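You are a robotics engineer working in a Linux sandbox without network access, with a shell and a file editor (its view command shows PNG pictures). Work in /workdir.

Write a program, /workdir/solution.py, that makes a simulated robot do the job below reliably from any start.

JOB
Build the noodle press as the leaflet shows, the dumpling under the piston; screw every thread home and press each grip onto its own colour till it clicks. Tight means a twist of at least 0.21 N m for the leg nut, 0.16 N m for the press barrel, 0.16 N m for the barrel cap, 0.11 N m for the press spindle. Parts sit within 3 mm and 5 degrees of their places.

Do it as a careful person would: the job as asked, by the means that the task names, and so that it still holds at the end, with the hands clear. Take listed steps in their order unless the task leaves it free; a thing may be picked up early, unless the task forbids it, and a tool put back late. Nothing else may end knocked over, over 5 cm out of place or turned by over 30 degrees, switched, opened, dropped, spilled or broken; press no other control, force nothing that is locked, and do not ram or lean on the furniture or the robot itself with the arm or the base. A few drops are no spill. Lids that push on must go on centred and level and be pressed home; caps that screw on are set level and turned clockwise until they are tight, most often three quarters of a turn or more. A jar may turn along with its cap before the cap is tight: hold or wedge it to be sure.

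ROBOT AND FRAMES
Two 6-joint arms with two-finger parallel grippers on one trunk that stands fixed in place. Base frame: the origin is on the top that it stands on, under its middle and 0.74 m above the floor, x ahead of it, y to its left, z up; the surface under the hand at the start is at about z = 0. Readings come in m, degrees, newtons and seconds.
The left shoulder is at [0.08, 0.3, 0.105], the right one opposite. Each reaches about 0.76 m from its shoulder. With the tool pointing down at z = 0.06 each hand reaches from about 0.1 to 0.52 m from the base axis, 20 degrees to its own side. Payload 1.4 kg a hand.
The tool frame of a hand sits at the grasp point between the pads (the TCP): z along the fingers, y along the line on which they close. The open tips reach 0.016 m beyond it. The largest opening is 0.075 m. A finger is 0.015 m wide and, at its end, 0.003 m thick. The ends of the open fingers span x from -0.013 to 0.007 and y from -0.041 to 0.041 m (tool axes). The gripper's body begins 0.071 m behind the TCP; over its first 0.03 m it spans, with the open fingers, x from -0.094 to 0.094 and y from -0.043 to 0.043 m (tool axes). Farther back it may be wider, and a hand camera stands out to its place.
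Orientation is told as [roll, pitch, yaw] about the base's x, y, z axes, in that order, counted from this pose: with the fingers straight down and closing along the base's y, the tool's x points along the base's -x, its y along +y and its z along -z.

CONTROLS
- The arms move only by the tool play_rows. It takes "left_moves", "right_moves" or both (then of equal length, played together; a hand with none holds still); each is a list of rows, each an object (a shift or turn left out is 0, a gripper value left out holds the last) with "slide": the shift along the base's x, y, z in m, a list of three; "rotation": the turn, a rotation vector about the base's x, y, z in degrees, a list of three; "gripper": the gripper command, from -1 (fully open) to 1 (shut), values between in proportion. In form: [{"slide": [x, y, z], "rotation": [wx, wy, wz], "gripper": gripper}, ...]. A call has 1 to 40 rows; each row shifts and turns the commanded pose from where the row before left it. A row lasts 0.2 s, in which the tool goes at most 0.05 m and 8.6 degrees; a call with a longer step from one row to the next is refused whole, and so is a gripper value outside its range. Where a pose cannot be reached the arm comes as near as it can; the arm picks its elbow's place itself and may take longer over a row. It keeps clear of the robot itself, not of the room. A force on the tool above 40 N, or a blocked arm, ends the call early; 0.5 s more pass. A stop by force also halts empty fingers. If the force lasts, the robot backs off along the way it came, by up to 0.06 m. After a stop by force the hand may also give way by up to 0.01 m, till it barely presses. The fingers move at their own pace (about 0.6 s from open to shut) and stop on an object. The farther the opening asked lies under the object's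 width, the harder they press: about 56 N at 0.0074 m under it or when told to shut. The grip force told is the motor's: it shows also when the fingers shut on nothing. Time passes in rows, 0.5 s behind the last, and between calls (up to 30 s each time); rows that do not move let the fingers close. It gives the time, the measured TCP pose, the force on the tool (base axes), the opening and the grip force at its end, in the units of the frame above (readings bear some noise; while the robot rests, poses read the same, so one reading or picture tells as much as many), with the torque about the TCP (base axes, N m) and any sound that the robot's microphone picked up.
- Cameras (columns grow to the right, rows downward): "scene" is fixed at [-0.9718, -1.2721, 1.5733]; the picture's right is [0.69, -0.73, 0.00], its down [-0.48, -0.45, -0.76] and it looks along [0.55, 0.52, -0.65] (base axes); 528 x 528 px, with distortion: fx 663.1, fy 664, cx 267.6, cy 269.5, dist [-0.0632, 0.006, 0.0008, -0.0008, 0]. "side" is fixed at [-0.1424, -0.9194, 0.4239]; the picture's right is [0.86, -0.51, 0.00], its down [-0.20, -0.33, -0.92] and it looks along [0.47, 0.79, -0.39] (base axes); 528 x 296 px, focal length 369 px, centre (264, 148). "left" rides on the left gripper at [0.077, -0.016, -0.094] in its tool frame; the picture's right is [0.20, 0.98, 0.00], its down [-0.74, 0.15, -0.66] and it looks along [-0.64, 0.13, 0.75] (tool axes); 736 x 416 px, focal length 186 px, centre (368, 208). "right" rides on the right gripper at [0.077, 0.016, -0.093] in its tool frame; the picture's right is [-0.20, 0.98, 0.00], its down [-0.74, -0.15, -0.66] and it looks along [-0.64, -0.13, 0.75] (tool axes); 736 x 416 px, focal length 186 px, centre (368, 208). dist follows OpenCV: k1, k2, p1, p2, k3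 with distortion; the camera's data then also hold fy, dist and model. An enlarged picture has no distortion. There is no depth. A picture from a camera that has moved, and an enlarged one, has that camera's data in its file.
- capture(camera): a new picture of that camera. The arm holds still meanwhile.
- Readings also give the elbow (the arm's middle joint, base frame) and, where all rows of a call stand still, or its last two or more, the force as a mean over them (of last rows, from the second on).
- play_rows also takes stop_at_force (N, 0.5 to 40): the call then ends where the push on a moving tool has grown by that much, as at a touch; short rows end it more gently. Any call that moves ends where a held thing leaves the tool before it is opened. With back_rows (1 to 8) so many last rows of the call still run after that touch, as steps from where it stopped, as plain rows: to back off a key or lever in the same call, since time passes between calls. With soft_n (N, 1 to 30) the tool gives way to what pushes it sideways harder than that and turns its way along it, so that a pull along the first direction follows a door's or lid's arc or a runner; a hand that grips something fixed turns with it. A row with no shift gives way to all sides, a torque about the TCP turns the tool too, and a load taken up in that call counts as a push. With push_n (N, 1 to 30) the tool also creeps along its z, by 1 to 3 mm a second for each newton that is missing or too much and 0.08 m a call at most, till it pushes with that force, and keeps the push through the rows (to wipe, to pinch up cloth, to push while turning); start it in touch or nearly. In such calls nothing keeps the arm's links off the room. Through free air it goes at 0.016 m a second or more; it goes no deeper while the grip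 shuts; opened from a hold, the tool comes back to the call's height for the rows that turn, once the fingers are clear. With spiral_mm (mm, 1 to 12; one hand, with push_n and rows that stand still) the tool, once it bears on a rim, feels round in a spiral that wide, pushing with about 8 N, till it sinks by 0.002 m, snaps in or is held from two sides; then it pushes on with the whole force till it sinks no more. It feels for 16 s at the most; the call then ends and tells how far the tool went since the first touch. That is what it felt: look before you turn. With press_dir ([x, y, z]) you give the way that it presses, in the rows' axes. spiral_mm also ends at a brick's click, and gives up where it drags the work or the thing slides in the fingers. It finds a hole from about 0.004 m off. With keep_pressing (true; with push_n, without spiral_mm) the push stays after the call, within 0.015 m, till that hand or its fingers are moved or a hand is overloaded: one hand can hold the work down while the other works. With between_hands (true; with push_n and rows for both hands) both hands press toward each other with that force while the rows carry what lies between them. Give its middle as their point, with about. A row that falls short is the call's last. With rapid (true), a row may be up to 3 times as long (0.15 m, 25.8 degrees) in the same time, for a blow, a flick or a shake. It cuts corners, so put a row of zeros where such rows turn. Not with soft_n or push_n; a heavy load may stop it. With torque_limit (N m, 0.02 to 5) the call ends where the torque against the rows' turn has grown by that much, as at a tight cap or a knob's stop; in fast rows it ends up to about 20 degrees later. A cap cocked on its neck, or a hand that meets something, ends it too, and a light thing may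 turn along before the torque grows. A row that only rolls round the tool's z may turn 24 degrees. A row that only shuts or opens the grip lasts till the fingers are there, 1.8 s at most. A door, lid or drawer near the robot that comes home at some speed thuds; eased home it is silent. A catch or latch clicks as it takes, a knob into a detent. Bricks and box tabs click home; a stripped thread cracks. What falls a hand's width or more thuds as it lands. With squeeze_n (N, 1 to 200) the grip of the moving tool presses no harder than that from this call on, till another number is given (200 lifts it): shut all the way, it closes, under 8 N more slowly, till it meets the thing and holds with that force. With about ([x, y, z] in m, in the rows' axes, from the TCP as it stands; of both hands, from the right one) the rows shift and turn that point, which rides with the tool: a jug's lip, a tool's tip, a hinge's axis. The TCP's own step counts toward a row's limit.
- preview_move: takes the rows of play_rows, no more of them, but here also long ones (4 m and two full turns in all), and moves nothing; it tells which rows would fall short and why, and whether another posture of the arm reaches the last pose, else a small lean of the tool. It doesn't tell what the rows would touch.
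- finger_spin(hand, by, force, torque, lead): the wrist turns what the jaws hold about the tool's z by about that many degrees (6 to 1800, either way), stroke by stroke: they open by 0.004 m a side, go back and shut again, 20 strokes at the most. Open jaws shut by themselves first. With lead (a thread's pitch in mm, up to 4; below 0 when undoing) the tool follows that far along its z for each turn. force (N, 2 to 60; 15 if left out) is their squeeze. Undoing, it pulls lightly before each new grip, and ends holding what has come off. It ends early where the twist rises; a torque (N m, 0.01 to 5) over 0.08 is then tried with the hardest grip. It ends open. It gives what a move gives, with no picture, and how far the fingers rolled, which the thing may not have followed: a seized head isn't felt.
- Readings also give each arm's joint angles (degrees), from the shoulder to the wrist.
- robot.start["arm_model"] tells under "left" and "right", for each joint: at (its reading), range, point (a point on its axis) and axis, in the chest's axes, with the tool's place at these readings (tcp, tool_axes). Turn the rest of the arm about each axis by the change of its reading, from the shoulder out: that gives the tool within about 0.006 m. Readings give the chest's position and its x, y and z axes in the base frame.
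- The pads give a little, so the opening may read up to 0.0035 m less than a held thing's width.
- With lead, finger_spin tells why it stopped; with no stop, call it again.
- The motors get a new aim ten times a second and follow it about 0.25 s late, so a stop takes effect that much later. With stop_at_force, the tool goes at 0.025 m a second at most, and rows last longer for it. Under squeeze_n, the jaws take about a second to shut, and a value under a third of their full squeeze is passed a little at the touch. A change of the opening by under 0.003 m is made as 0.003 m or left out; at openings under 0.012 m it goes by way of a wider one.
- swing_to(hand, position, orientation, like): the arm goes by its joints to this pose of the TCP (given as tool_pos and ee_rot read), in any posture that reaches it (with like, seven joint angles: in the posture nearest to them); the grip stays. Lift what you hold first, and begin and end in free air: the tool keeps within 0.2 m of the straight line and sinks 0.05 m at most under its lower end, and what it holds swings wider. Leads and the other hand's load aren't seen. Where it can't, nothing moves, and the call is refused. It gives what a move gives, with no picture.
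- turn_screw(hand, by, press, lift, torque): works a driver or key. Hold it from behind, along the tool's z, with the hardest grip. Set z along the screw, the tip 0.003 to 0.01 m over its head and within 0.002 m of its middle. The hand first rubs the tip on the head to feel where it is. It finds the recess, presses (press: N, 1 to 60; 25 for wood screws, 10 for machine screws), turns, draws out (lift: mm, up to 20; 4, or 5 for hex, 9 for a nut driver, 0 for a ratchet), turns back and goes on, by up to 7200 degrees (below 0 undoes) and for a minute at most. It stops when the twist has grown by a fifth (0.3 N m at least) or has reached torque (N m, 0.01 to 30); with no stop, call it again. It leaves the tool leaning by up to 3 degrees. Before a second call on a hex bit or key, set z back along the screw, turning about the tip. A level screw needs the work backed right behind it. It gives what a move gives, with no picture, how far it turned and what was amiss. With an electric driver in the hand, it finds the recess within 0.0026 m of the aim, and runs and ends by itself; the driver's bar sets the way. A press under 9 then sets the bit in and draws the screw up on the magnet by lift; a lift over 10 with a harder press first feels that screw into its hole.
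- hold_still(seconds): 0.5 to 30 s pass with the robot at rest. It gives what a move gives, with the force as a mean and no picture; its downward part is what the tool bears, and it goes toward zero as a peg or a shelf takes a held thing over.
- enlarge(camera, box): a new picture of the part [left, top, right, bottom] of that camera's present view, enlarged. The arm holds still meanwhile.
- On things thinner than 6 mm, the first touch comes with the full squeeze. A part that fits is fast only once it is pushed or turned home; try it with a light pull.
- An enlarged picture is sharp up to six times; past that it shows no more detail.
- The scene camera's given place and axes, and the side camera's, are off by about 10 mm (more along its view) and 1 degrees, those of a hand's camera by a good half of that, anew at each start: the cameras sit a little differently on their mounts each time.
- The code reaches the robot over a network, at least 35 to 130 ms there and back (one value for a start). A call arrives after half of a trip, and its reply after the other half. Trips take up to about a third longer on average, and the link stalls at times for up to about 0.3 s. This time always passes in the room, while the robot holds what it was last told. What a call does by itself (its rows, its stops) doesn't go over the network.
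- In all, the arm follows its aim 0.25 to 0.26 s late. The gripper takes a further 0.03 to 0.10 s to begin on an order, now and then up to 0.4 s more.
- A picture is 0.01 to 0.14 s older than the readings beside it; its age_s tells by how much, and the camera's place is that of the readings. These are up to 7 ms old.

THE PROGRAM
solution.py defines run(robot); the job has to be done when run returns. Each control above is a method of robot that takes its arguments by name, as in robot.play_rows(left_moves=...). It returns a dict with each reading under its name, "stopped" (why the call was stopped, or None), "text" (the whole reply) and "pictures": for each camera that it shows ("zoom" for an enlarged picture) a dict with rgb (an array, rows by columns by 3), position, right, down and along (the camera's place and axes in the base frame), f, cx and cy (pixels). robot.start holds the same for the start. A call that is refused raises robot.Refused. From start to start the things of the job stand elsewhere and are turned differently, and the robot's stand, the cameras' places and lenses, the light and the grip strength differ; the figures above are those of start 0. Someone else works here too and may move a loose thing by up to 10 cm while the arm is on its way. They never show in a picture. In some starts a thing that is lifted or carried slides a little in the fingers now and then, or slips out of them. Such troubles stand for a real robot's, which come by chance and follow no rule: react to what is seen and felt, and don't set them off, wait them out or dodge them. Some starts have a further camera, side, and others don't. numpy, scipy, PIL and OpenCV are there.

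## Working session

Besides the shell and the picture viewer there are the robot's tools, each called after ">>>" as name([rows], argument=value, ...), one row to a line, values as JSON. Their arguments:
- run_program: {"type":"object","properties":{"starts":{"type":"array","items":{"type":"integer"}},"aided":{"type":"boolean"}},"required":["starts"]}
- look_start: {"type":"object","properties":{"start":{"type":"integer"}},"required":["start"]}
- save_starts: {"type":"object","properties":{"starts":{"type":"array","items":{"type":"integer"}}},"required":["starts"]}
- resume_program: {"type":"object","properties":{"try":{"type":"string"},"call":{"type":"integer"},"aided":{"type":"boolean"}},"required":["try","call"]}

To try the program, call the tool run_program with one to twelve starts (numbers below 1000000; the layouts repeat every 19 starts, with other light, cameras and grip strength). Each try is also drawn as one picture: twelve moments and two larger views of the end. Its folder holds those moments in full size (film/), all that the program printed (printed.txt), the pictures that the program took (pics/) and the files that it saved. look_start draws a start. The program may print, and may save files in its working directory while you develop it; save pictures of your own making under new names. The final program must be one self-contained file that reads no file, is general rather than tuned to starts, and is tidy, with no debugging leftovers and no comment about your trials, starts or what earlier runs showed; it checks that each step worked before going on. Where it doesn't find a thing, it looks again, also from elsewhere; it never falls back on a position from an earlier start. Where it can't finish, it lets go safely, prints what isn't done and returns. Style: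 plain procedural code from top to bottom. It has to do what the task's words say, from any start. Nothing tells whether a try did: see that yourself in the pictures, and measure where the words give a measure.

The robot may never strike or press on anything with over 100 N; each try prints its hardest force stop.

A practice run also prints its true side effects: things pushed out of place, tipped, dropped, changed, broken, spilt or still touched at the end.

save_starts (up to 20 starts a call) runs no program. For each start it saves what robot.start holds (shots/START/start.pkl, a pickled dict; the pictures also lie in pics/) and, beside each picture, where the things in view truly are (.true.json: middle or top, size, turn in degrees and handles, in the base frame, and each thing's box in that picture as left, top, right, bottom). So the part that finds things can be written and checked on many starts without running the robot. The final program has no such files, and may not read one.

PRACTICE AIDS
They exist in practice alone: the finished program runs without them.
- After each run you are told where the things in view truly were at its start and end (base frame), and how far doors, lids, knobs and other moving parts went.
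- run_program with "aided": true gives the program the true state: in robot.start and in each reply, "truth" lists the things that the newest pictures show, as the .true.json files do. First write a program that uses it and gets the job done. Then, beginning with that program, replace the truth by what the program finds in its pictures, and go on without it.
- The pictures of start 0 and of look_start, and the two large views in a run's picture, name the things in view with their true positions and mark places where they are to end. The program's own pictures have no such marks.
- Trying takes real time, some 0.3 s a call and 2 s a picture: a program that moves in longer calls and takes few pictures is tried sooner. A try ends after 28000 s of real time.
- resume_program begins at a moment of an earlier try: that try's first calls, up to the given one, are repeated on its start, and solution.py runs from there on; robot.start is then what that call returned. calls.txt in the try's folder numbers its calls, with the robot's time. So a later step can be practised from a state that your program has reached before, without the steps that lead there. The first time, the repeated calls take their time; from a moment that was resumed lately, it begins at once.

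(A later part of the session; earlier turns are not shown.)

```bash
cd /workdir && cat src/p1_arm.py src/p5_motion.py
```

```text
"""Builds the noodle press of the leaflet with two arms and their hand cameras.

One Kalman filter holds the arms' calibration and the pose of every part. It is fed by
fitting the parts' edges in the hand cameras' pictures. Lengths are in m, angles in radians.
"""

import re

import cv2
import numpy as np
from scipy.spatial import ConvexHull
from scipy.spatial.transform import Rotation

DEG = np.pi / 180
MM = 0.001
UP = np.array([0.0, 0.0, 1.0])
SIDES = ("left", "right")
OTHER = {"left": "right", "right": "left"}
chance = np.random.default_rng(1)


# ---------------------------------------------------------------- poses

def turn(vector):
    return Rotation.from_rotvec(vector).as_matrix()


def turn_vector(axes):
    return Rotation.from_matrix(axes).as_rotvec()


def pose(position=(0, 0, 0), axes=np.eye(3)):
    position = np.asarray(position, float)
    frame = np.zeros(np.broadcast_shapes(position.shape[:-1], axes.shape[:-2]) + (4, 4))
    frame[..., :3, :3], frame[..., :3, 3], frame[..., 3, 3] = axes, position, 1
    return frame


def spin(axis, angle):
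    """The turn about the x, y or z axis (0, 1, 2) as a pose."""
    frame = np.zeros(np.shape(angle) + (4, 4)) + np.eye(4)
    a, b = (axis + 1) % 3, (axis + 2) % 3
    frame[..., a, a] = frame[..., b, b] = np.cos(angle)
    frame[..., b, a], frame[..., a, b] = np.sin(angle), -np.sin(angle)
    return frame


def raised(height):
    return pose(np.multiply.outer(height, UP))


def inverse(frame):
    axes = np.swapaxes(frame[..., :3, :3], -1, -2)
    return pose(-(axes @ frame[..., :3, 3:])[..., 0], axes)


def apply(frame, points):
    points = np.asarray(points, float)
    shift = frame[..., None, :3, 3] if points.ndim > 1 else frame[..., :3, 3]
    return points @ np.swapaxes(frame[..., :3, :3], -1, -2) + shift


def nudge(twist):
    return pose(twist[..., :3], turn(twist[..., 3:]))


def twist_of(frame):
    return np.concatenate([frame[..., :3, 3], turn_vector(frame[..., :3, :3])], axis=-1)


def adjoint(frame):
    """Carries a small motion given in the frame's own axes over to its parent's."""
    result = np.zeros((6, 6))
    result[:3, :3] = result[3:, 3:] = frame[:3, :3]
    result[:3, 3:] = np.cross(frame[:3, 3], frame[:3, :3].T).T
    return result


def between(first, last, shares):
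    """Poses on the straight way from one pose to another."""
    return first @ nudge(np.multiply.outer(shares, twist_of(inverse(first) @ last)))


def length(vectors):
    return np.linalg.norm(vectors, axis=-1)


def lean(frame):
    return np.arccos(np.clip(frame[..., 2, 2], -1, 1))


def heading(frame):
    return np.arctan2(frame[..., 1, 0], frame[..., 0, 0])


# ---------------------------------------------------------------- the arms as they are drawn

ROOT = {"left": np.array([0.06, 0.3, 0.105]), "right": np.array([0.06, -0.3, 0.105])}
LINKS = np.array([[0, 0, 0], [0.02, 0, 0], [0, 0, 0.264], [0.245, 0, 0.06], [0, 0, -0.074], [0, 0, 0]])
LINK_MASS = np.array([0, 1.4, 0.95, 0.4, 0.35, 0.6])
LINK_MIDDLE = np.array([[0, 0, 0], [0, 0, 0.132], [0.13, 0, 0.05], [0, 0, -0.06], [0, 0, -0.01], [0, 0, -0.07]])
JOINT_AXIS = (2, 1, 1, 1, 0, 2)
JOINT_LOW = np.array([-170, -86, -86, -176, -72, -116]) * DEG
JOINT_HIGH = np.array([170, 116, 83, -3, 72, 116]) * DEG
DOWNWARD = spin(1, np.pi)
WRIST_TO_TOOL = pose([-0.044, 0, -0.1663]) @ DOWNWARD
WIDEST = 0.075


def chain(joints):
    """The six links' frames and the tool's, seen from the arm's root."""
    frames = [np.eye(4)]
    for index in range(6):
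        frames.append(frames[-1] @ pose(LINKS[index]) @ spin(JOINT_AXIS[index], joints[..., index]))
    return np.stack(frames[1:] + [frames[-1] @ WRIST_TO_TOOL], axis=-3)


def solve_chain(tool):
    """The joint angles for tool poses seen from the arm's root; NaN where they are too far."""
    wrist = tool @ inverse(WRIST_TO_TOOL)
    swing = np.arctan2(wrist[..., 1, 3], wrist[..., 0, 3])
    local = spin(2, -swing) @ wrist
    pitch = np.arctan2(local[..., 0, 2], local[..., 2, 2])
    tilt = -np.arcsin(np.clip(local[..., 1, 2], -1, 1))
    roll = np.arctan2(local[..., 1, 0], local[..., 1, 1])
    out = local[..., 0, 3] - LINKS[1, 0] - LINKS[4, 2] * np.sin(pitch)
    up = local[..., 2, 3] - LINKS[4, 2] * np.cos(pitch)
    upper, fore, span = LINKS[2, 2], length(LINKS[3]), np.hypot(out, up)
    span = np.where((span > 0.08) & (span < upper + fore - 0.004), span, np.nan)
    shoulder = np.arctan2(out, up) - np.arccos((upper**2 + span**2 - fore**2) / (2 * upper * span))
    elbow = np.arccos((span**2 - upper**2 - fore**2) / (2 * upper * fore)) - np.arctan2(LINKS[3, 0], LINKS[3, 2])
    return np.stack([swing, shoulder, elbow, pitch - shoulder - elbow, tilt, roll], axis=-1)


def joint_room(joints):
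    """How far the nearest joint is from its stop; below zero for what can't be reached."""
    return np.nan_to_num(np.minimum(joints - JOINT_LOW, JOINT_HIGH - joints).min(axis=-1), nan=-9.0)


def gravity_torques(joints):
    frames = chain(joints)[..., :6, :, :]
    middles = (frames[..., :3, :3] @ LINK_MIDDLE[..., None])[..., 0] + frames[..., :3, 3]
    torques = []
    for index, axis in enumerate(JOINT_AXIS):
        lever = LINK_MASS[index:] @ (middles[..., index:, :] - frames[..., index, None, :3, 3])
        torques.append((np.cross(lever, -9.81 * UP) * frames[..., index, :3, axis]).sum(axis=-1))
    return np.stack(torques, axis=-1)


def camera_mount(side):
    mirror = 1 if side == "left" else -1
    right, along = np.array([0.2028 * mirror, 0.9792, 0]), np.array([-0.6428, 0.1332 * mirror, 0.7544])
    axes = Rotation.from_matrix(np.c_[right, np.cross(along, right), along]).as_matrix()
    return pose([0.0775, -0.016 * mirror, -0.093], axes)


# ---------------------------------------------------------------- moving

TRAVEL_ROOM = 0.018
FRICTION = np.array([0.05, 0.15, 0.15, 0.6, 0.38, 0.55]) * DEG
rig = {}


class Trouble(Exception):
    """A step did not go as planned."""


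def read_tool(reply, side):
    axes = Rotation.from_euler("xyz", reply[side + "_ee_rot"], degrees=True).as_matrix()
    return pose(reply[side + "_tool_pos"] - ROOT[side], axes) @ DOWNWARD


def note_reading(reply):
    for side in SIDES:
        arms[side]["gap"] = reply[side + "_finger_gap"]
        arms[side]["grip"] = reply[side + "_finger_force"]
        arms[side]["force"] = np.array(reply[side + "_wrist_force"])
        arms[side]["torque"] = np.array(reply[side + "_ft_torque"])
        note_joints(side, solve_chain(read_tool(reply, side)))


def start_afresh(side):
    """At the start and after a stop, the motors are told to stay where they are."""
    arm = arms[side]
    arm.update({"told": arm["joints"], "aim": arm["joints"], "way": 0.0})


def order(control, **arguments):
    """Calls one of the robot's controls, and notices when a part has left a hand."""
    try:
        reply = getattr(rig["robot"], control)(**arguments)
    except rig["robot"].Refused as refusal:
        raise Trouble(str(refusal)) from None
    for sound in re.findall("snap|click|pop", str(reply.get("heard"))):
        rig["clicked"] = sound != "pop"
    if "left_tool_pos" in reply:
        note_reading(reply)
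        for side in SIDES:
            if side + "_moves" in arguments and reply["stopped"]:
                start_afresh(side)
            for name in held_by(side):
                if arms[side]["gap"] < 0.35 * arms[side]["held width"]:
                    lose(name)
                    raise Trouble("it slipped out of the hand")
    return reply


def lose(name):
    """Forgets a part, but for where it was last."""
    rig["last seen"][name] = where(name)
    del parts[name]


def held_by(side):
    return [name for name in parts if belief["parent"][name] == side]


def rows_along(tools):
    return [{"slide": (last[:3, 3] - first[:3, 3]).tolist(),
             "rotation": (turn_vector(last[:3, :3] @ first[:3, :3].T) / DEG).tolist()} for first, last in zip(tools, tools[1:])]


def tell_motors(side, joints):
    """The poses, from the last one told, that take the joints through these readings in spite of their friction.

    A miss of the last aim, the more so after a long way, is taken to show where the command truly stands.
    """
    arm = arms[side]
    gain, limit = 1 - 0.65 * np.exp(-arm["way"] / (25 * DEG)), 0.1 * DEG + 0.03 * arm["way"]
    told = arm["told"] - np.clip(gain * (arm["aim"] - arm["joints"]), -limit, limit)
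    steps, leads = np.diff(np.vstack([arm["joints"], joints]), axis=0), [np.zeros(6)]
    for step in steps:
        leads.append(np.clip(leads[-1] + step / (0.12 * DEG), -1, 1))
    commands = np.vstack([told, joints + FRICTION * leads[1:]])
    arm.update({"told": commands[-1], "aim": joints[-1], "way": length(steps).sum()})
    return chain(commands)[:, 6]


def rows_through(tools, pace):
    """Rows along a fine path of poses, at that share of the full speed, easing in and out."""
    steps = twist_of(inverse(tools[:-1]) @ tools[1:])
    efforts = np.r_[0, np.cumsum(np.maximum(length(steps[:, :3]) / 0.048, length(steps[:, 3:]) / (8.3 * DEG)) + 1e-9)]
    count = int(np.ceil(efforts[-1] / pace + (1 if efforts[-1] > 0.6 * pace else 0)))
    shares = np.r_[0.5, np.ones(count - 2), 0.5] if count > 1 else np.ones(1)
    marks = np.interp(np.cumsum(shares) / shares.sum() * efforts[-1], efforts, np.arange(len(tools)))
    indices = np.minimum(marks.astype(int), len(steps) - 1)
    return rows_along([tools[0], *tools[indices] @ nudge((marks - indices)[:, None] * steps[indices])])


def grip_row(gap):
    return {"gripper": float(np.clip(1 - 2 * gap / WIDEST, -1, 1))}


def play(side, joints, pace=1.0, gap=None, **options):
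    """Sets the fingers' gap, if given, and sends the arm through these joint readings; tells why it was stopped."""
    if np.isnan(joints).any():
        return "out of reach"
    rows = rows_through(tell_motors(side, np.atleast_2d(joints)), pace) + [{"slide": [0, 0, 0]}]
    rows = rows if gap is None else [grip_row(gap)] + rows
    for first in range(0, len(rows), 40):
        stopped = order("play_rows", **{side + "_moves": rows[first:first + 40]}, rapid=bool(pace > 1), **options)["stopped"]
        if stopped:
            return stopped
    return None


def slide_to(side, tool, pace=0.5, **options):
    """Takes the tool straight to a true pose."""
    return play(side, joints_for(side, between(where(side), tool, np.linspace(0, 1, 13)[1:])), pace, **options)


def set_gap(side, gap, **options):
    return order("play_rows", **{side + "_moves": [grip_row(gap)]}, **options)


def clearance(side, joints, gap, load=None, skip=()):
    """The least distance between the arm, with a load of balls in its tool's frame, and anything else."""
    reachable = joint_room(joints) > 0
    result = np.full(reachable.shape, -1.0)
    if not reachable.any():
        return result
    balls = arm_balls(side, joints[reachable], gap, links=(3, 2, 1))
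    hand = len(hand_balls(gap))
    if load is not None:
        balls = np.concatenate([moved_balls(true_chain(side, joints[reachable])[:, 6], load), balls], axis=1)
        hand += len(load)
    centres, radii = balls[..., :3], balls[..., 3]
    wall = where("leaflet")[0, 3] + 0.19 if "leaflet" in parts else 0.45 + 0.55 * centres[..., 2]
    gaps = np.minimum(centres[..., 2] - rig["floor"], wall - centres[..., 0])
    for name, model in parts.items():
        if name not in skip and belief["parent"][name] != side:
            frame = where(name)
            near = length(centres - apply(frame, model["middle"])) < model["radius"] + radii + 0.035
            if near.any():
                gaps[near] = np.minimum(gaps[near], distance_to(model, apply(inverse(frame), centres[near])))
    other = arm_balls(OTHER[side], arms[OTHER[side]]["joints"], arms[OTHER[side]]["gap"])
    other = other[other[:, 3] > 0.004]
    for ball in other[(length(other[:, None, :3] - centres[:, ::8].reshape(-1, 3)) < 0.2).any(axis=1)]:
        gaps = np.minimum(gaps, length(centres - ball[:3]) - ball[3] - 0.02)
    own = true_chain(side, joints[reachable])
    for link, link_balls in ((0, ARM_BALLS[0]), (1, ARM_BALLS[1][:3])):
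        for ball in np.moveaxis(moved_balls(own[:, link], link_balls), 1, 0):
            gaps[:, :hand] = np.minimum(gaps[:, :hand], length(centres[:, :hand] - ball[:, None, :3]) - ball[:, 3:])
    result[reachable] = np.minimum((gaps - radii).min(axis=1), 0.035)
    return result


def refused_rows(side, joints):
    """The steps between these joint readings at which the robot, which keeps clear of itself, would fall short."""
    tools = true_chain(side, joints)[:, 6]
    if length(tools[:, None, :2, 3] - [ROOT[side][:2], (0, 0)]).min() > 0.21:
        return []
    text = order("preview_move", **{side + "_moves": rows_along(chain(joints)[:, 6])})["text"]
    refused = re.search(r"fall short: row ([\d, ]+)", text)
    return [int(row) for row in re.findall(r"\d+", refused.group(1))] if refused else []


def permitted(side, tools, gap):
    """Whether the hand may go to these poses, as far as that can be told from where it is."""
    if length(tools[:, None, :2, 3] - [ROOT[side][:2], (0, 0)]).min() > 0.21:
        return True
    if abs(arms[side]["gap"] - gap) > 2 * MM and not held_by(side):
        set_gap(side, gap, squeeze_n=200)
    goals = joints_for(side, tools)
    rows = refused_rows(side, np.vstack([np.linspace(arms[side]["joints"], goals[0], 8), goals[1:]])) or [0]
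    too_far_to_tell = rows[0] < 7 and abs(arms[side]["joints"][0] - goals[0, 0]) > 25 * DEG
    return rows[-1] < 7 or too_far_to_tell


def load_balls(name, in_hand):
    samples = np.vstack(parts[name]["edges"])[::8, :3]
    points = apply(in_hand, np.vstack([parts[name]["corners"][::2], samples]))
    return np.c_[points, np.zeros(len(points))]


def load_of(side):
    return load_balls(held_by(side)[0], belief["value"][held_by(side)[0]]) if held_by(side) else None


def joint_line(first, last):
    return np.linspace(first, last, 2 + int(length((last - first) * [1, 1, 1, 0.6, 0.6, 0.4]) / 0.025))


def room_at(side, joints):
    """The clearance of the arm with its present grip and load."""
    return clearance(side, np.clip(joints, JOINT_LOW + 1e-3, JOINT_HIGH - 1e-3), arms[side]["gap"], load_of(side))


def way_out(side, joints):
    """Joint readings close by, with more room, that the arm can go to straight from these."""
    for _ in range(3):
        room = room_at(side, joints[None])[0]
        if room > 0.7 * TRAVEL_ROOM:
            return
        twists = chance.normal(size=(200, 6)) * [0.012, 0.008, 0.012, 0.15, 0.15, 0.05] + [0, 0, -0.022, 0, 0, 0]
        ends = joints_for(side, true_chain(side, joints)[6] @ nudge(twists))
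        ends = ends[joint_room(ends) > DEG]
        rooms = room_at(side, np.linspace(joints, ends, 7)[1:])
        worth = np.where(rooms.min(axis=0) > min(room, 3 * MM) - MM, rooms[-1] + 2 * rooms.min(axis=0), -1)
        if not len(ends) or worth.max() == -1:
            return
        joints = ends[worth.argmax()]
        yield joints


def get_clear(side):
    for joints in way_out(side, arms[side]["joints"]):
        play(side, joint_line(arms[side]["joints"], joints)[1:], 0.5)


def free_ways(side, start, goal, detours=120):
    """Ways to the goal that touch nothing known, as their corners in joint readings, the shortest first."""
    ends = np.array([start, goal])
    slack = room_at(side, ends) - MM

    def free(first, last):
        joints = joint_line(first, last)
        needed = np.minimum(TRAVEL_ROOM, (slack + 0.03 * length(joints[:, None] - ends)).min(axis=1))
        return all((room_at(side, joints[some]) >= needed[some]).all() for some in (slice(None, None, 5), slice(None)))

    if free(start, goal):
        yield [start, goal]
    vias = chance.normal(size=(4 * detours, 6)) * [0.25, 0.35, 0.35, 0.4, 0.3, 0.3] + [0, -0.3, -0.1, 0, 0, 0]
    vias = vias * chance.uniform(0.2, 1.5, (len(vias), 1)) + start + (goal - start) * chance.uniform(-0.1, 1.1, (len(vias), 1))
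    vias = vias[(joint_room(vias) > 4 * DEG) & (room_at(side, vias) > TRAVEL_ROOM + 0.005)]
    from_start, to_goal = [], []
    for via in vias[np.argsort(length(vias - start) + length(vias - goal))][:detours]:
        leaves, arrives = free(start, via), free(via, goal)
        if leaves and arrives:
            yield [start, via, goal]
        pairs = [(via, late) for late in to_goal[-3:] if leaves] + [(early, via) for early in from_start[-3:] if arrives]
        yield from ([start, early, late, goal] for early, late in pairs if not (leaves and arrives) and free(early, late))
        from_start += [via] * leaves
        to_goal += [via] * arrives


def ways_to(side, goal):
    """The straight way if it is free, then ways that first leave and last enter any narrow place."""
    start = arms[side]["joints"]
    yield from free_ways(side, start, goal, 0)
    for _ in range(2):
        out, into = [start, *way_out(side, start)], [goal, *way_out(side, goal)]
        for _, corners in zip(range(12), free_ways(side, out[-1], into[-1])):
            yield out[:-1] + corners + into[-2::-1]


def travel(side, goal):
    """Takes the arm around all known things to these joint readings; tells whether it arrived."""
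    for corners in ways_to(side, goal) if joint_room(goal) > 0 else ():
        legs = list(zip(corners, corners[1:]))
        steps = [np.linspace(*leg, 1 + min(12, 40 // len(legs)))[1:] for leg in legs]
        if not refused_rows(side, np.vstack([corners[0], *steps])):
            stopped = any(play(side, joint_line(*leg)[1:], 0.75 if held_by(side) else 1.0) for leg in legs)
            return not stopped and length(arms[side]["joints"] - goal) < 6 * DEG
    return False


def come_to(side, tool):
    """Travels to a true pose in a narrow place, the last of the way slowly; tells whether it arrived."""
    goal = joints_for(side, tool)
    way = [goal, *way_out(side, goal)] if joint_room(goal) > 0 else [goal]
    return travel(side, way.pop()) and not any(
        play(side, joint_line(arms[side]["joints"], joints)[1:], 0.4) for joints in way[::-1])
```

```bash
cd /workdir && cat src/p8_fitting.py src/p9_screwing.py
```

```text
# ---------------------------------------------------------------- putting parts in

ENTRIES = {
    # heights over the seat in mm at which the part meets its mouth and at which the hand has taken it far enough,
    # the radius of the fit (below 0 if the part has the hole), and the tilt in degrees with which it is worked in
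    "dish": (3.5, 0, 40, 0),
    "leg": (22, 0, 9.9, 15),
    "plate": (25.6, 0, -4.75, 0),
    "nut": (15.6, 7, -4, 12),
    "die": (7, 0, 27, 6),
    "barrel": (7, 5.6, -31, 6),
    "dumpling": (75, 54, 21, 0),
    "piston": (39, 2, 24, 7),
    "cap": (10, 8, -28, 6),
    "spindle": (21, 18, 6, 0),
    "red grip": (17.3, 4, -3.8, 12),
    "green grip": (17.3, 4, -3.8, 12),
}


def move_part(side, name, frames, pace=0.5):
    """Takes the held part through these poses."""
    return play(side, joints_for(side, tool_for(name, frames)), pace)


def tipped(name, mouth, azimuth, shift, height, share=1.0):
    """The part over its mouth, tipped toward the azimuth, its lowest point that far past the wall and that high."""
    radius, tilt = ENTRIES[kind_of(name)][2:]
    toe = pose([abs(radius) * MM, 0, 0])
    return (mouth @ spin(2, azimuth) @ pose([np.sign(radius) * shift, 0, height]) @ toe @ spin(1, share * tilt * DEG)
            @ inverse(toe) @ spin(2, -azimuth))


def tip_in(side, name, mouth, azimuth):
    """Dips one edge of the part past the rim, slides it against the wall and stands the part up."""
    radius, tilt = ENTRIES[kind_of(name)][2:]
    aside, dip = min(3.5, 0.5 * abs(radius)) * MM, min(2.2, abs(radius) * tilt * DEG) * MM
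    for height in (7 * MM, 2.5 * MM, -dip):
        move_part(side, name, tipped(name, mouth, azimuth, -aside, height))
    move_part(side, name, tipped(name, mouth, azimuth, 5 * MM, -dip), 0.08)
    upright = [tipped(name, mouth, azimuth, 4.5 * MM, -dip - (1 - share) * 2 * MM, share) for share in (0.5, 0)]
    move_part(side, name, np.array([*upright, mouth @ raised(-5 * MM)]), 0.3)


def tipping_ways(side, name, mouth):
    """The azimuths toward which the part can be tipped, the easiest first; a grip must not push the spindle loose."""
    azimuths = np.arange(45, 405, 90 if kind_of(name) == "leg" else 30) * DEG
    if "grip" in name:
        pushes = -(mouth @ spin(2, azimuths))[:, :3, 0]
        azimuths = azimuths[np.cross((mouth - where("spindle"))[:3, 3], pushes)[:, 2] < 0.012]
    tools = tool_for(name, np.array([[tipped(name, mouth, one, shift, -2 * MM) for one in azimuths] for shift in (-4 * MM, 6 * MM)]))
    costs = path_cost(side, tools)
    room = clearance(side, joints_for(side, tools[0]), arms[side]["gap"])
    return [azimuths[index] for index in np.argsort(costs) if costs[index] < np.inf and room[index] > -0.5 * MM]


def work_down(side, name, frame):
    """Lowers a part that has entered, and rocks a leg or the plate where it jams on the way."""
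    lower(side, name, frame)
    for _ in range(3 * (kind_of(name) in ("leg", "plate"))):
        if not 2 * MM < miss_of(name, frame)[2] < (ENTRIES[kind_of(name)][0] - 4) * MM:
            return
        angles = np.linspace(0, 4 * np.pi, 25)[1:]
        sway = np.c_[np.cos(angles), np.sin(angles), -angles / 8, np.sin(angles), np.cos(angles), np.sin(angles / 2)]
        move_part(side, name, where(name) @ nudge(sway * spread(2, 2, 1.5, 1)), 0.25)
        lower(side, name, frame)


def slack_of(name):
    """How far off its seat's axis a part may seem to be when it has gone in."""
    return {"dish": 3.5, "dumpling": 4, "piston": 2}.get(name, 1.4) * MM


def aim_at(side, name, mouth, attempt, felt):
    """Where to try the mouth this time; pictures err most along the line of sight, which the rim's felt height shows."""
    sight = mouth[:3, 3] - where(side + " camera")[:3, 3]
    sight /= length(sight)
    unsure = min(attempt, 4) / 4
    deeper = felt / min(sight[2], -0.5) * chance.uniform(1 - unsure, 1) + chance.normal() * unsure * 0.8 * MM
    aside = chance.normal(size=6) * unsure * spread(0.5, 0, 0, min(1.5, 0.04 / parts[name]["girth"]))
    return pose(deeper * sight) @ mouth @ nudge(aside)


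def enter(side, name, holder, seat):
    """Works the held part into the mouth over its seat, as far as the hand can take it; tells whether it went in."""
    height, enough, _, tilt = ENTRIES[kind_of(name)]
    shallow = height - enough < 3.2
    felt = 0.0
    for attempt in range(8):
        mouth = aim_at(side, name, where(holder) @ seat @ raised(height * MM), attempt, felt)
        ways = tipping_ways(side, name, mouth) if tilt and not (shallow and attempt % 2 == 0) else []
        if ways:
            tip_in(side, name, mouth, ways[attempt // (1 + shallow) % min(len(ways), 4)])
        else:
            move_part(side, name, mouth @ raised(5 * MM))
            settle(side, tool_for(name, mouth @ raised(2 * MM)), 0.7 * MM)
            move_part(side, name, mouth @ raised(-4.5 * MM), 0.05)
        if miss_of(name, mouth)[2] < -2.5 * MM and not shallow:
            work_down(side, name, where(holder) @ seat @ raised(enough * MM))
            if miss_of(name, mouth)[2] < -6.5 * MM:
                return True
        look_at_fit(side, name, holder, seat)
        miss = miss_of(name, where(holder) @ seat @ raised(height * MM))
        if miss[2] < (0 if shallow else -min(6, 0.6 * (height - enough))) * MM and length(miss[:2]) < slack_of(name) * (1 + attempt / 6):
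            return True
        felt = np.clip(miss[2] + 0.4 * MM, -2 * MM, 2 * MM)
        slide_to(side, raised(8 * MM - miss[2]) @ where(side), 0.2)
        look_at_fit(side, name, holder, seat)
    slide_to(side, raised(0.025) @ where(side), 0.2)
    return False


def look_at_fit(side, name, holder, seat):
    around = np.vstack([corners_of(name), apply(where(holder) @ seat, parts[name]["corners"])])
    matches = inspect(side, holder, name, around=around)
    if rig["base astray"] and matches[0] < SEEN:
        lose("base")
        raise Trouble("the base is no longer where it was")
    check_held(side, name, matches[1])


# ---------------------------------------------------------------- screwing

THREADS = {  # the pitch in mm, and the grasps for turning
    "nut": (1.25, [((0, 0), (12,), 27, (0,), 0, 0)]),
    "barrel": (2, [((0, 0), (36,), 55, (0,), 0, 0)]),
    "cap": (2, [((0, 0), (3,), 62, (0,), 0, 0)]),
    "spindle": (4, [((x, 0), (55.5,), 16.5, (0, 180), tilt, abs(tilt) / 45 + abs(x) / 40)
                    for x in (0, -17, 17) for tilt in (-42, -32, -22, -12, 0, 12, 22, 32, 42)]),
}
TIGHT = 0.5  # N m: more than any of the threads needs, by more than the joints' friction adds to the reading
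STROKE_STEP = 5 * DEG
NIP = 3 * DEG


def pitch_of(name):
    """How far the part sinks as it is turned by one radian."""
    return THREADS[kind_of(name)][0] * MM / (2 * np.pi)


def sweeps_of(free):
    """How far clockwise a stroke can go from each step of a full turn, given at which steps the hand is free."""
    sweeps, count = np.zeros(free.shape), free.shape[-1]
    for index in range(2 * count - 1, -1, -1):
        sweeps[..., index % count] = free[..., index % count] * (sweeps[..., (index + 1) % count] + STROKE_STEP)
    return sweeps - STROKE_STEP


def joints_round(side, name, grasps):
    return joints_for(side, where(name) @ spin(2, -np.arange(0, 2 * np.pi, STROKE_STEP)) @ grasps[..., None, :, :])


def free_sweeps(side, name, grasp, gap):
    joints = joints_round(side, name, grasp)
    return sweeps_of((joint_room(joints) > 4 * DEG) & (clearance(side, joints, gap, skip=[name]) > 0))


def plan_stroke(side, name):
    """The grasp, in the part's frame, from which the hand can turn the part farthest."""
    grasps, widths, dislikes = grasps_of(THREADS[kind_of(name)][1])
    starts = slice(1 if parts[name]["repeats"] else None)
    if name == "spindle":
        balls = moved_balls(grasps, np.vstack([hand_balls(widths[0] + more) for more in (5 * MM, OPENING)]))
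        rooms = distance_to(parts[name], balls[..., :3].reshape(-1, 3)).reshape(len(grasps), -1) - balls[..., 3]
        dislikes = dislikes + 9 * (rooms.min(axis=1) < 0.4 * MM)
    bounds = sweeps_of(joint_room(joints_round(side, name, grasps)) > 4 * DEG)[:, starts].max(axis=1) - 0.3 * dislikes
    best = {"worth": -np.inf}
    for number in np.argsort(-bounds)[:12]:
        if bounds[number] > best["worth"]:
            sweeps = free_sweeps(side, name, grasps[number], open_gap(widths[number]))[starts]
            plan = {"grasp": spin(2, -sweeps.argmax() * STROKE_STEP) @ grasps[number], "width": widths[number],
                    "sweep": sweeps.max(), "worth": sweeps.max() - 0.3 * dislikes[number]}
            best = max(best, plan, key=lambda one: one["worth"])
    return best


def wind(side, name, angle, pace, lead=0.0, **options):
    """Turns the part on clockwise, the motors being ahead by the lead; tells how far it went and what stopped it."""
    frame, tool, joints = where(name), where(side), arms[side]["joints"]
    angles = lead + np.linspace(0, angle, 3 + int(abs(angle) / STROKE_STEP))[1:]
    tools = frame @ raised(-angles * pitch_of(name)) @ spin(2, -angles) @ inverse(frame) @ tool
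    stopped = play(side, joints_for(side, tools), pace, **options)
    rough = (joints - arms[side]["joints"])[[0, 5]].sum()
    done = rough - heading(spin(2, rough) @ where(side) @ inverse(tool))
    if belief["parent"][name] != side:
        belief["value"][name] = belief["value"][name] @ raised(-done * pitch_of(name)) @ spin(2, -done)
        doubt(name, spread(0.05, 0.3, 0.1, 4))
    return done, stopped


def swing_back(side, name, plan):
    """Opens the hand and takes it to the stroke's start: round the part if that way is free."""
    here, gap, start = inverse(where(name)) @ where(side), open_gap(plan["width"]), where(name) @ plan["grasp"]
    angle = heading(plan["grasp"] @ inverse(here)) % (2 * np.pi)
    angle -= 2 * np.pi * (angle > 300 * DEG)
    shares = np.linspace(0, 1, 3 + int(abs(angle) / STROKE_STEP))[1:]
    joints = joints_for(side, where(name) @ spin(2, shares * angle) @ between(here, spin(2, -angle) @ plan["grasp"], shares))
    smooth = np.abs(np.diff(joints, axis=0)).max() < 25 * DEG
    if smooth and length(apply(here, PAD) - apply(plan["grasp"], PAD)) < 0.03 and clearance(side, joints, gap)[len(joints) // 8:].min() > -0.5 * MM:
        stopped = play(side, joints, 2.4, gap=gap, squeeze_n=200)
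    else:
        set_gap(side, max(gap, arms[side]["gap"]), squeeze_n=200)
        get_clear(side)
        set_gap(side, gap)
        stopped = not come_to(side, start)
    if stopped:
        raise Trouble("the hand could not get round it")
    miss = miss_of(side, start)
    if abs(miss[2]) > 1.5 * MM or length(miss[:2]) > 3 * MM:
        settle(side, start, 1.5 * MM)


def twist_on(side, name):
    """The torque with which the hand turns the part clockwise about its own axis."""
    return (arms[side]["torque"] + np.cross((where(side) - where(name))[:3, 3], arms[side]["force"]))[2]


def tighten(side, name, sweep, twist=TIGHT):
    """Turns the seated part on in small steps, with the hardest grip; tells whether the twist was reached."""
    set_gap(side, 0, squeeze_n=200)
    lead = 0.0
    for _ in range(min(round(sweep / NIP), 20)):
        done, stopped = wind(side, name, NIP, 0.3, lead)
        lead += NIP - done
        if stopped or twist_on(side, name) > twist:
            return not stopped
    return False


def note_coaxial(name, holder, seat):
    """Takes in that the part is on its seat's axis, at whatever height and turn."""
    here = inverse(where(holder) @ seat) @ where(name)
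    constrain(name, holder, seat @ raised(here[2, 3]) @ spin(2, heading(here)), spread(0.3, 100, 0.5, 100))


def height_in_thread(side, name, holder, seat):
    """Looks at the part and tells how far it is above its seat."""
    confirm(side, name)
    miss = miss_of(name, where(holder) @ seat)
    if length(miss[:2]) > 2.5 * MM or lean(inverse(where(holder) @ seat) @ where(name)) > 4 * DEG:
        raise Trouble("it does not sit in its thread")
    note_coaxial(name, holder, seat)
    return miss[2]


def screw_home(side, name, holder, seat):
    """Turns a part that sits in its thread, stroke by stroke, till it is seated and tight."""
    travel_left = ENTRIES[kind_of(name)][1] * MM / pitch_of(name) + 4 * np.pi
    stopped = None
    for stroke in range(60):
        if stroke % 2 == 0 or stopped or name == "spindle":
            height = height_in_thread(side, name, holder, seat)
        plan = plan_stroke(side, name)
        if plan["worth"] < 5 * DEG or travel_left < 0:
            break
        swing_back(side, name, plan)
        if stopped and height < 2.5 * MM:
            if tighten(side, name, plan["sweep"]):
                return
            stopped, travel_left = None, travel_left - np.pi
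            continue
        squeeze = np.clip(0.54 / plan["width"], 9, 20)
        done, stopped = wind(side, name, plan["sweep"], 2.4, gap=0, squeeze_n=squeeze, torque_limit=0.13)
        travel_left -= max(done, np.pi / 2)
        if stopped:
            set_gap(side, open_gap(plan["width"]), squeeze_n=200)
    raise Trouble("it did not come tight")
```

```bash
cd /workdir && cat src/pa_job.py
```

```text
# ---------------------------------------------------------------- the job

STEPS = (  # the leaflet's order: each part, what it goes on, and its seat's height there in mm
    ("dish", "base", 14), ("leg 1", "base", 14), ("leg 2", "base", 14), ("leg 3", "base", 14), ("plate", "base", 84.4),
    ("nut 1", "leg 1", 80.4), ("nut 2", "leg 2", 80.4), ("nut 3", "leg 3", 80.4), ("die", "plate", 10),
    ("barrel", "plate", 10), ("dumpling", "barrel", 3), ("piston", "barrel", 39), ("cap", "barrel", 68),
    ("spindle", "cap", 6), ("red grip", "spindle", 61.3), ("green grip", "spindle", 61.3))
PINCH_GAP = 0.06
HANDY = 1.7
ATTEMPTS = 12


def seats_of(name, height):
    """The poses in its holder's frame at which the part is in place."""
    if "grip" in name:
        return pose([PIN_X[name.split()[0]] * MM, 0, height * MM]) @ likenesses(name)
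    if "leg" not in name:
        return raised(height * MM) @ likenesses("nut" if name in ("spindle", "dumpling") else name)
    sockets = spin(2, LEG_ANGLES) @ pose([0.08, 0, height * MM])
    taken = [belief["value"][other][:2, 3] for other in rig["done"] if "leg" in other]
    return np.concatenate([socket @ likenesses(name) for socket in sockets
                           if all(length(socket[:2, 3] - place) > 0.03 for place in taken)])


def seat_under(name, holder, seats):
    """The seat on which the part sits, or in whose thread; None if it is elsewhere."""
    offsets = inverse(where(holder) @ seats) @ where(name)
    best = np.argmin(length(offsets[:, :3, 3]) + 0.01 * np.abs(heading(offsets)))
    centred = length(offsets[best, :2, 3]) < (4 if name in ("dish", "dumpling") else 2.5) * MM
    highest = ENTRIES[kind_of(name)][0] + 0.5 if kind_of(name) in THREADS else 10 if "grip" in name else 2.5
    entered = offsets[best, 2, 3] < highest * MM
    return seats[best] if centred and entered and lean(offsets[best]) < 5 * DEG else None


def goals_of(name, holder, seats):
    """Where the hand has to take the part, from how far above it comes, and how far it then has to turn it."""
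    mouth, release = ENTRIES[kind_of(name)][:2]
    sweep = {"nut": 30, "barrel": 60, "cap": 60, "spindle": 90}.get(kind_of(name), 0) * DEG
    return where(holder) @ seats @ raised(release * MM), (mouth - release + 12) * MM, sweep


def plan_from(name, frame, goals):
    """The plan to take the part to the goals, if it lay at this pose."""
    value, parent = belief["value"][name], belief["parent"][name]
    belief["value"][name], belief["parent"][name] = frame, None
    plan = plan_move(name, *goals)
    belief["value"][name], belief["parent"][name] = value, parent
    return plan


def nearest_arm(point):
    return "left" if point[1] > 0 else "right"


def handy_rests(name, goals, limit):
    """Poses on the table, each with those that look the same, from which the part can be taken handily to the goals."""
    places = free_places(name, [nearest_arm(middle_of(name)), nearest_arm(where("base")[:3, 3])])
    fallen = lean(where(name) @ likenesses(name)).min() > 25 * DEG
    tips = [tip for tip in TIPS[kind_of(name)] if tip == 0 or fallen and tip < 100] or TIPS[kind_of(name)]
    for number, place in enumerate(places[:80:2]):
        rests = [frame for tip, frame in resting_poses(name, True) if tip == tips[number % len(tips)]]
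        rest = rests[chance.integers(len(rests))]
        onward = plan_from(name, pose(place) @ rest, goals)
        if onward and onward["placing"] < min(limit, HANDY + 0.1 * number) and onward["cost"] < 2 * HANDY + 0.1 * number:
            leans = (0, -9, 9) if lean(rest) > 45 * DEG and name != "spindle" else (0,)
            frames = [pose(place) @ on_table(name, pose(axes=rest[:3, :3]) @ spin(0, one * DEG)) for one in leans]
            yield np.concatenate([frame @ likenesses(name) for frame in frames])


def plan_shift(name, goals, limit, depth=2):
    """A plan, with its poses, to set the part down where it can be taken on to the goals, if need be by more shifts."""
    plans, beyond_reach = [], []
    for _, frames in zip(range(10), handy_rests(name, goals, limit)):
        plan = plan_move(name, frames, 0.02)
        if plan and plan["cost"] < 2 * HANDY:
            return plan, frames
        plans += [(plan, frames)] if plan else []
        beyond_reach.append(frames)
    if depth and beyond_reach and not plans:
        return plan_shift(name, (np.concatenate(beyond_reach[:3]), 0.02), np.inf, depth - 1)
    return min(plans, key=lambda one: one[0]["cost"], default=(None, None))


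def bring(name, holder, seats):
    """Gets the part into a hand and over one of its seats; tells the arm and that seat."""
    plan = plan_move(name, *goals_of(name, holder, seats))
    for shifts in range(4):
        if plan and plan["cost"] + plan["placing"] < (3 + shifts) * HANDY and plan["placing"] < (1 + shifts / 2) * HANDY:
            break
        shift, frames = plan_shift(name, goals_of(name, holder, seats), plan["placing"] - 0.7 if plan else np.inf)
        if not shift:
            break
        take(name, shift)
        set_down(shift["side"], name, frames)
        plan = plan_move(name, *goals_of(name, holder, seats))
    if plan is None:
        raise Trouble("no grasp was found")
    take(name, plan)
    for _ in range(3):
        in_hand = belief["value"][name]
        seat = seats[hover(plan["side"], name, *goals_of(name, holder, seats))]
        look_at_fit(plan["side"], name, holder, seat)
        if length(twist_of(inverse(in_hand) @ belief["value"][name])[3:]) < 8 * DEG:
            break
    return plan["side"], seat


def plan_pinch(name):
    """The arm and the grasp with which a level hand has one finger over a grip and the other under the bar."""
    ways = spin(2, np.arange(0, 360, 7.5) * DEG)[:, None] @ spin(0, np.array([90, -90]) * DEG)
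    grasps = (raised(10 * MM) @ ways @ pose(-PAD / 2)).reshape(-1, 4, 4)
    paths = pick_poses(name, where(name) @ grasps)[:3]
    costs = np.array([path_cost(side, paths) + crowding(side, paths, PINCH_GAP) for side in SIDES])
    costs += rig["unrest"] * chance.random(costs.shape)
    for arm, way in zip(*np.unravel_index(np.argsort(costs, axis=None)[:20], costs.shape)):
        if costs[arm, way] < np.inf and permitted(SIDES[arm], paths[::-1, way], PINCH_GAP):
            return SIDES[arm], grasps[way]
    raise Trouble("the hand can't get at it")


def press_home(name):
    """Squeezes a grip down its pin till it clicks, and with that hold makes sure that the spindle is still tight."""
    side, grasp = plan_pinch(name)
    park(OTHER[side])
    set_gap(side, PINCH_GAP, squeeze_n=200)
    if not travel(side, joints_for(side, drawn_back(where(name) @ grasp, 0.05))):
        raise Trouble("the way to it is blocked")
    for back in (0.03, 0.0):
        if min(inspect(side, "spindle", name)) < SEEN - 0.1:
            confirm(side, name)
            raise Trouble("it does not show well")
        slide_to(side, drawn_back(where(name) @ grasp, back), 0.3)
    settle(side, where(name) @ grasp, 1 * MM)
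    tighten(side, "spindle", 4 * NIP, 0.25)
    set_gap(side, PINCH_GAP)
    doubt(name, spread(0.1, 3, 0.5, 0))
    draw_back(side)
    confirm(side, name)
    if not rig["clicked"]:
        raise Trouble("it did not click")


def put_in(name, holder, seats):
    """Takes the part as far into its place as the hand can, and lets go; tells the arm."""
    rig["clicked"] = False
    side, seat = bring(name, holder, seats)
    if "grip" in name and wrong_way_round(side, holder):
        raise Trouble("the pins stand the other way round")
    if not enter(side, name, holder, seat):
        raise Trouble("it did not go in")
    if name == "spindle":
        wind(side, name, 80 * DEG, 0.5)
    if name == "dumpling":
        settle(side, tool_for(name, where(holder) @ seat @ raised(ENTRIES[name][1] * MM)))
    let_go(side, name, holder)
    doubt("base", spread(0.4, 0, 0, 0.2))
    doubt(name, spread(3, 1.5, 2, 2))
    note_coaxial(name, holder, seat)
    if name == "dumpling":
        believe(name, seat, spread(2, 0.5, 0.5, 1), holder)
    if kind_of(name) not in THREADS:
        draw_back(side)
    confirm(side, name)
    return side


def find(name, holder, seats):
    """Looks for a part that is not where it was: where it may have dropped back or in, then all over the table."""
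    last = rig["last seen"].get(name, where("base"))[:3, 3]
    seat = seats[np.argmin(length((where(holder) @ seats)[:, :3, 3] - last))]
    guesses = [(holder, seat @ raised(ENTRIES[kind_of(name)][1] * MM * (kind_of(name) in THREADS)))]
    rig["floor"] = 0.1
    for parent, frame in guesses + [rig["taken from"][name]] if name in rig["taken from"] else ():
        if name not in parts and length(((where(parent) @ frame)[:3, 3] - last)[:2]) < 0.04:
            add_part(name, frame, spread(2, 1, 1.5, 3), parent)
            if look_from_elsewhere(nearest_arm(last), name) < SEEN + 0.15:
                del parts[name]
    if name in parts:
        return
    reach, views = 0.1 + 0.12 * rig["unrest"], round(2 + 5 * rig["unrest"])
    if not explore([name], last * [1, 1, 0], reach, views, fallen=True) and not comb(name, last * [1, 1, 0], 3):
        raise Trouble("it was not found")
    side = nearest_arm(middle_of(name))
    match = look_from_elsewhere(side, name)
    if (inspect(side, name)[0] if wrong_way_round(side, name) else match) < SEEN + 0.1:
        del parts[name]
        raise Trouble("what was taken for it is something else")


def put_aside(side, name):
    """Sets the held part down on a bare place: in a way that it can rest if the hand allows that, else as it is held."""
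    places = pose(free_places(name, [side])[:24:4])[:, None, None]
    rests = np.array([frame for _, frame in resting_poses(name, True)])
    as_held = spin(2, np.arange(0, 360, 15) * DEG) @ on_table(name, pose(axes=where(name)[:3, :3]))
    frames = (places @ rests[:, None] @ likenesses(name)).reshape(-1, 4, 4)
    if not len(reachable_goals(side, name, frames, 0.02)):
        frames = (places @ as_held).reshape(-1, 4, 4)
    set_down(side, name, frames)


def recover():
    """Frees both hands after a step that went wrong."""
    for side in SIDES:
        withdraw(side)
        for name in held_by(side):
            put_aside(side, name)


def install(name, holder, height):
    """Does one step of the leaflet, trying again after any trouble; tells whether it is done."""
    for attempt in range(ATTEMPTS):
        rig["unrest"] = 0.4 * attempt
        try:
            if attempt:
                recover()
            if "base" not in parts:
                rig["floor"] = 0.1
                find_base()
            seats, side = seats_of(name, height), nearest_arm(middle_of("base"))
            if name not in parts:
                find(name, holder, seats)
            rig["floor"] = 0.0
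            if seat_under(name, holder, seats) is None:
                side = put_in(name, holder, seats)
            seat = seat_under(name, holder, seats)
            if seat is None:
                raise Trouble("it does not sit in its place")
            if kind_of(name) in THREADS:
                screw_home(side, name, holder, seat)
                withdraw(side)
            if "grip" in name:
                press_home(name)
            rig["done"].append(name)
            return True
        except Trouble as trouble:
            print(f"{name}: {trouble}")
    return False


def leave():
    """Sets down what is still held and takes both hands away from the press."""
    for _ in range(3):
        try:
            recover()
            if all([park(side) for side in SIDES]):
                return
        except Trouble as trouble:
            print(f"leaving: {trouble}")


def run(robot):
    wake(robot)
    try:
        take_stock()
        for step in STEPS:
            if not install(*step) and "grip" not in step[0]:
                break
    except Trouble as trouble:
        print(trouble)
    leave()
    missing = [name for name, _, _ in STEPS if name not in rig["done"]]
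    print("Not done: " + ", ".join(missing) if missing else "The press is built.")
```

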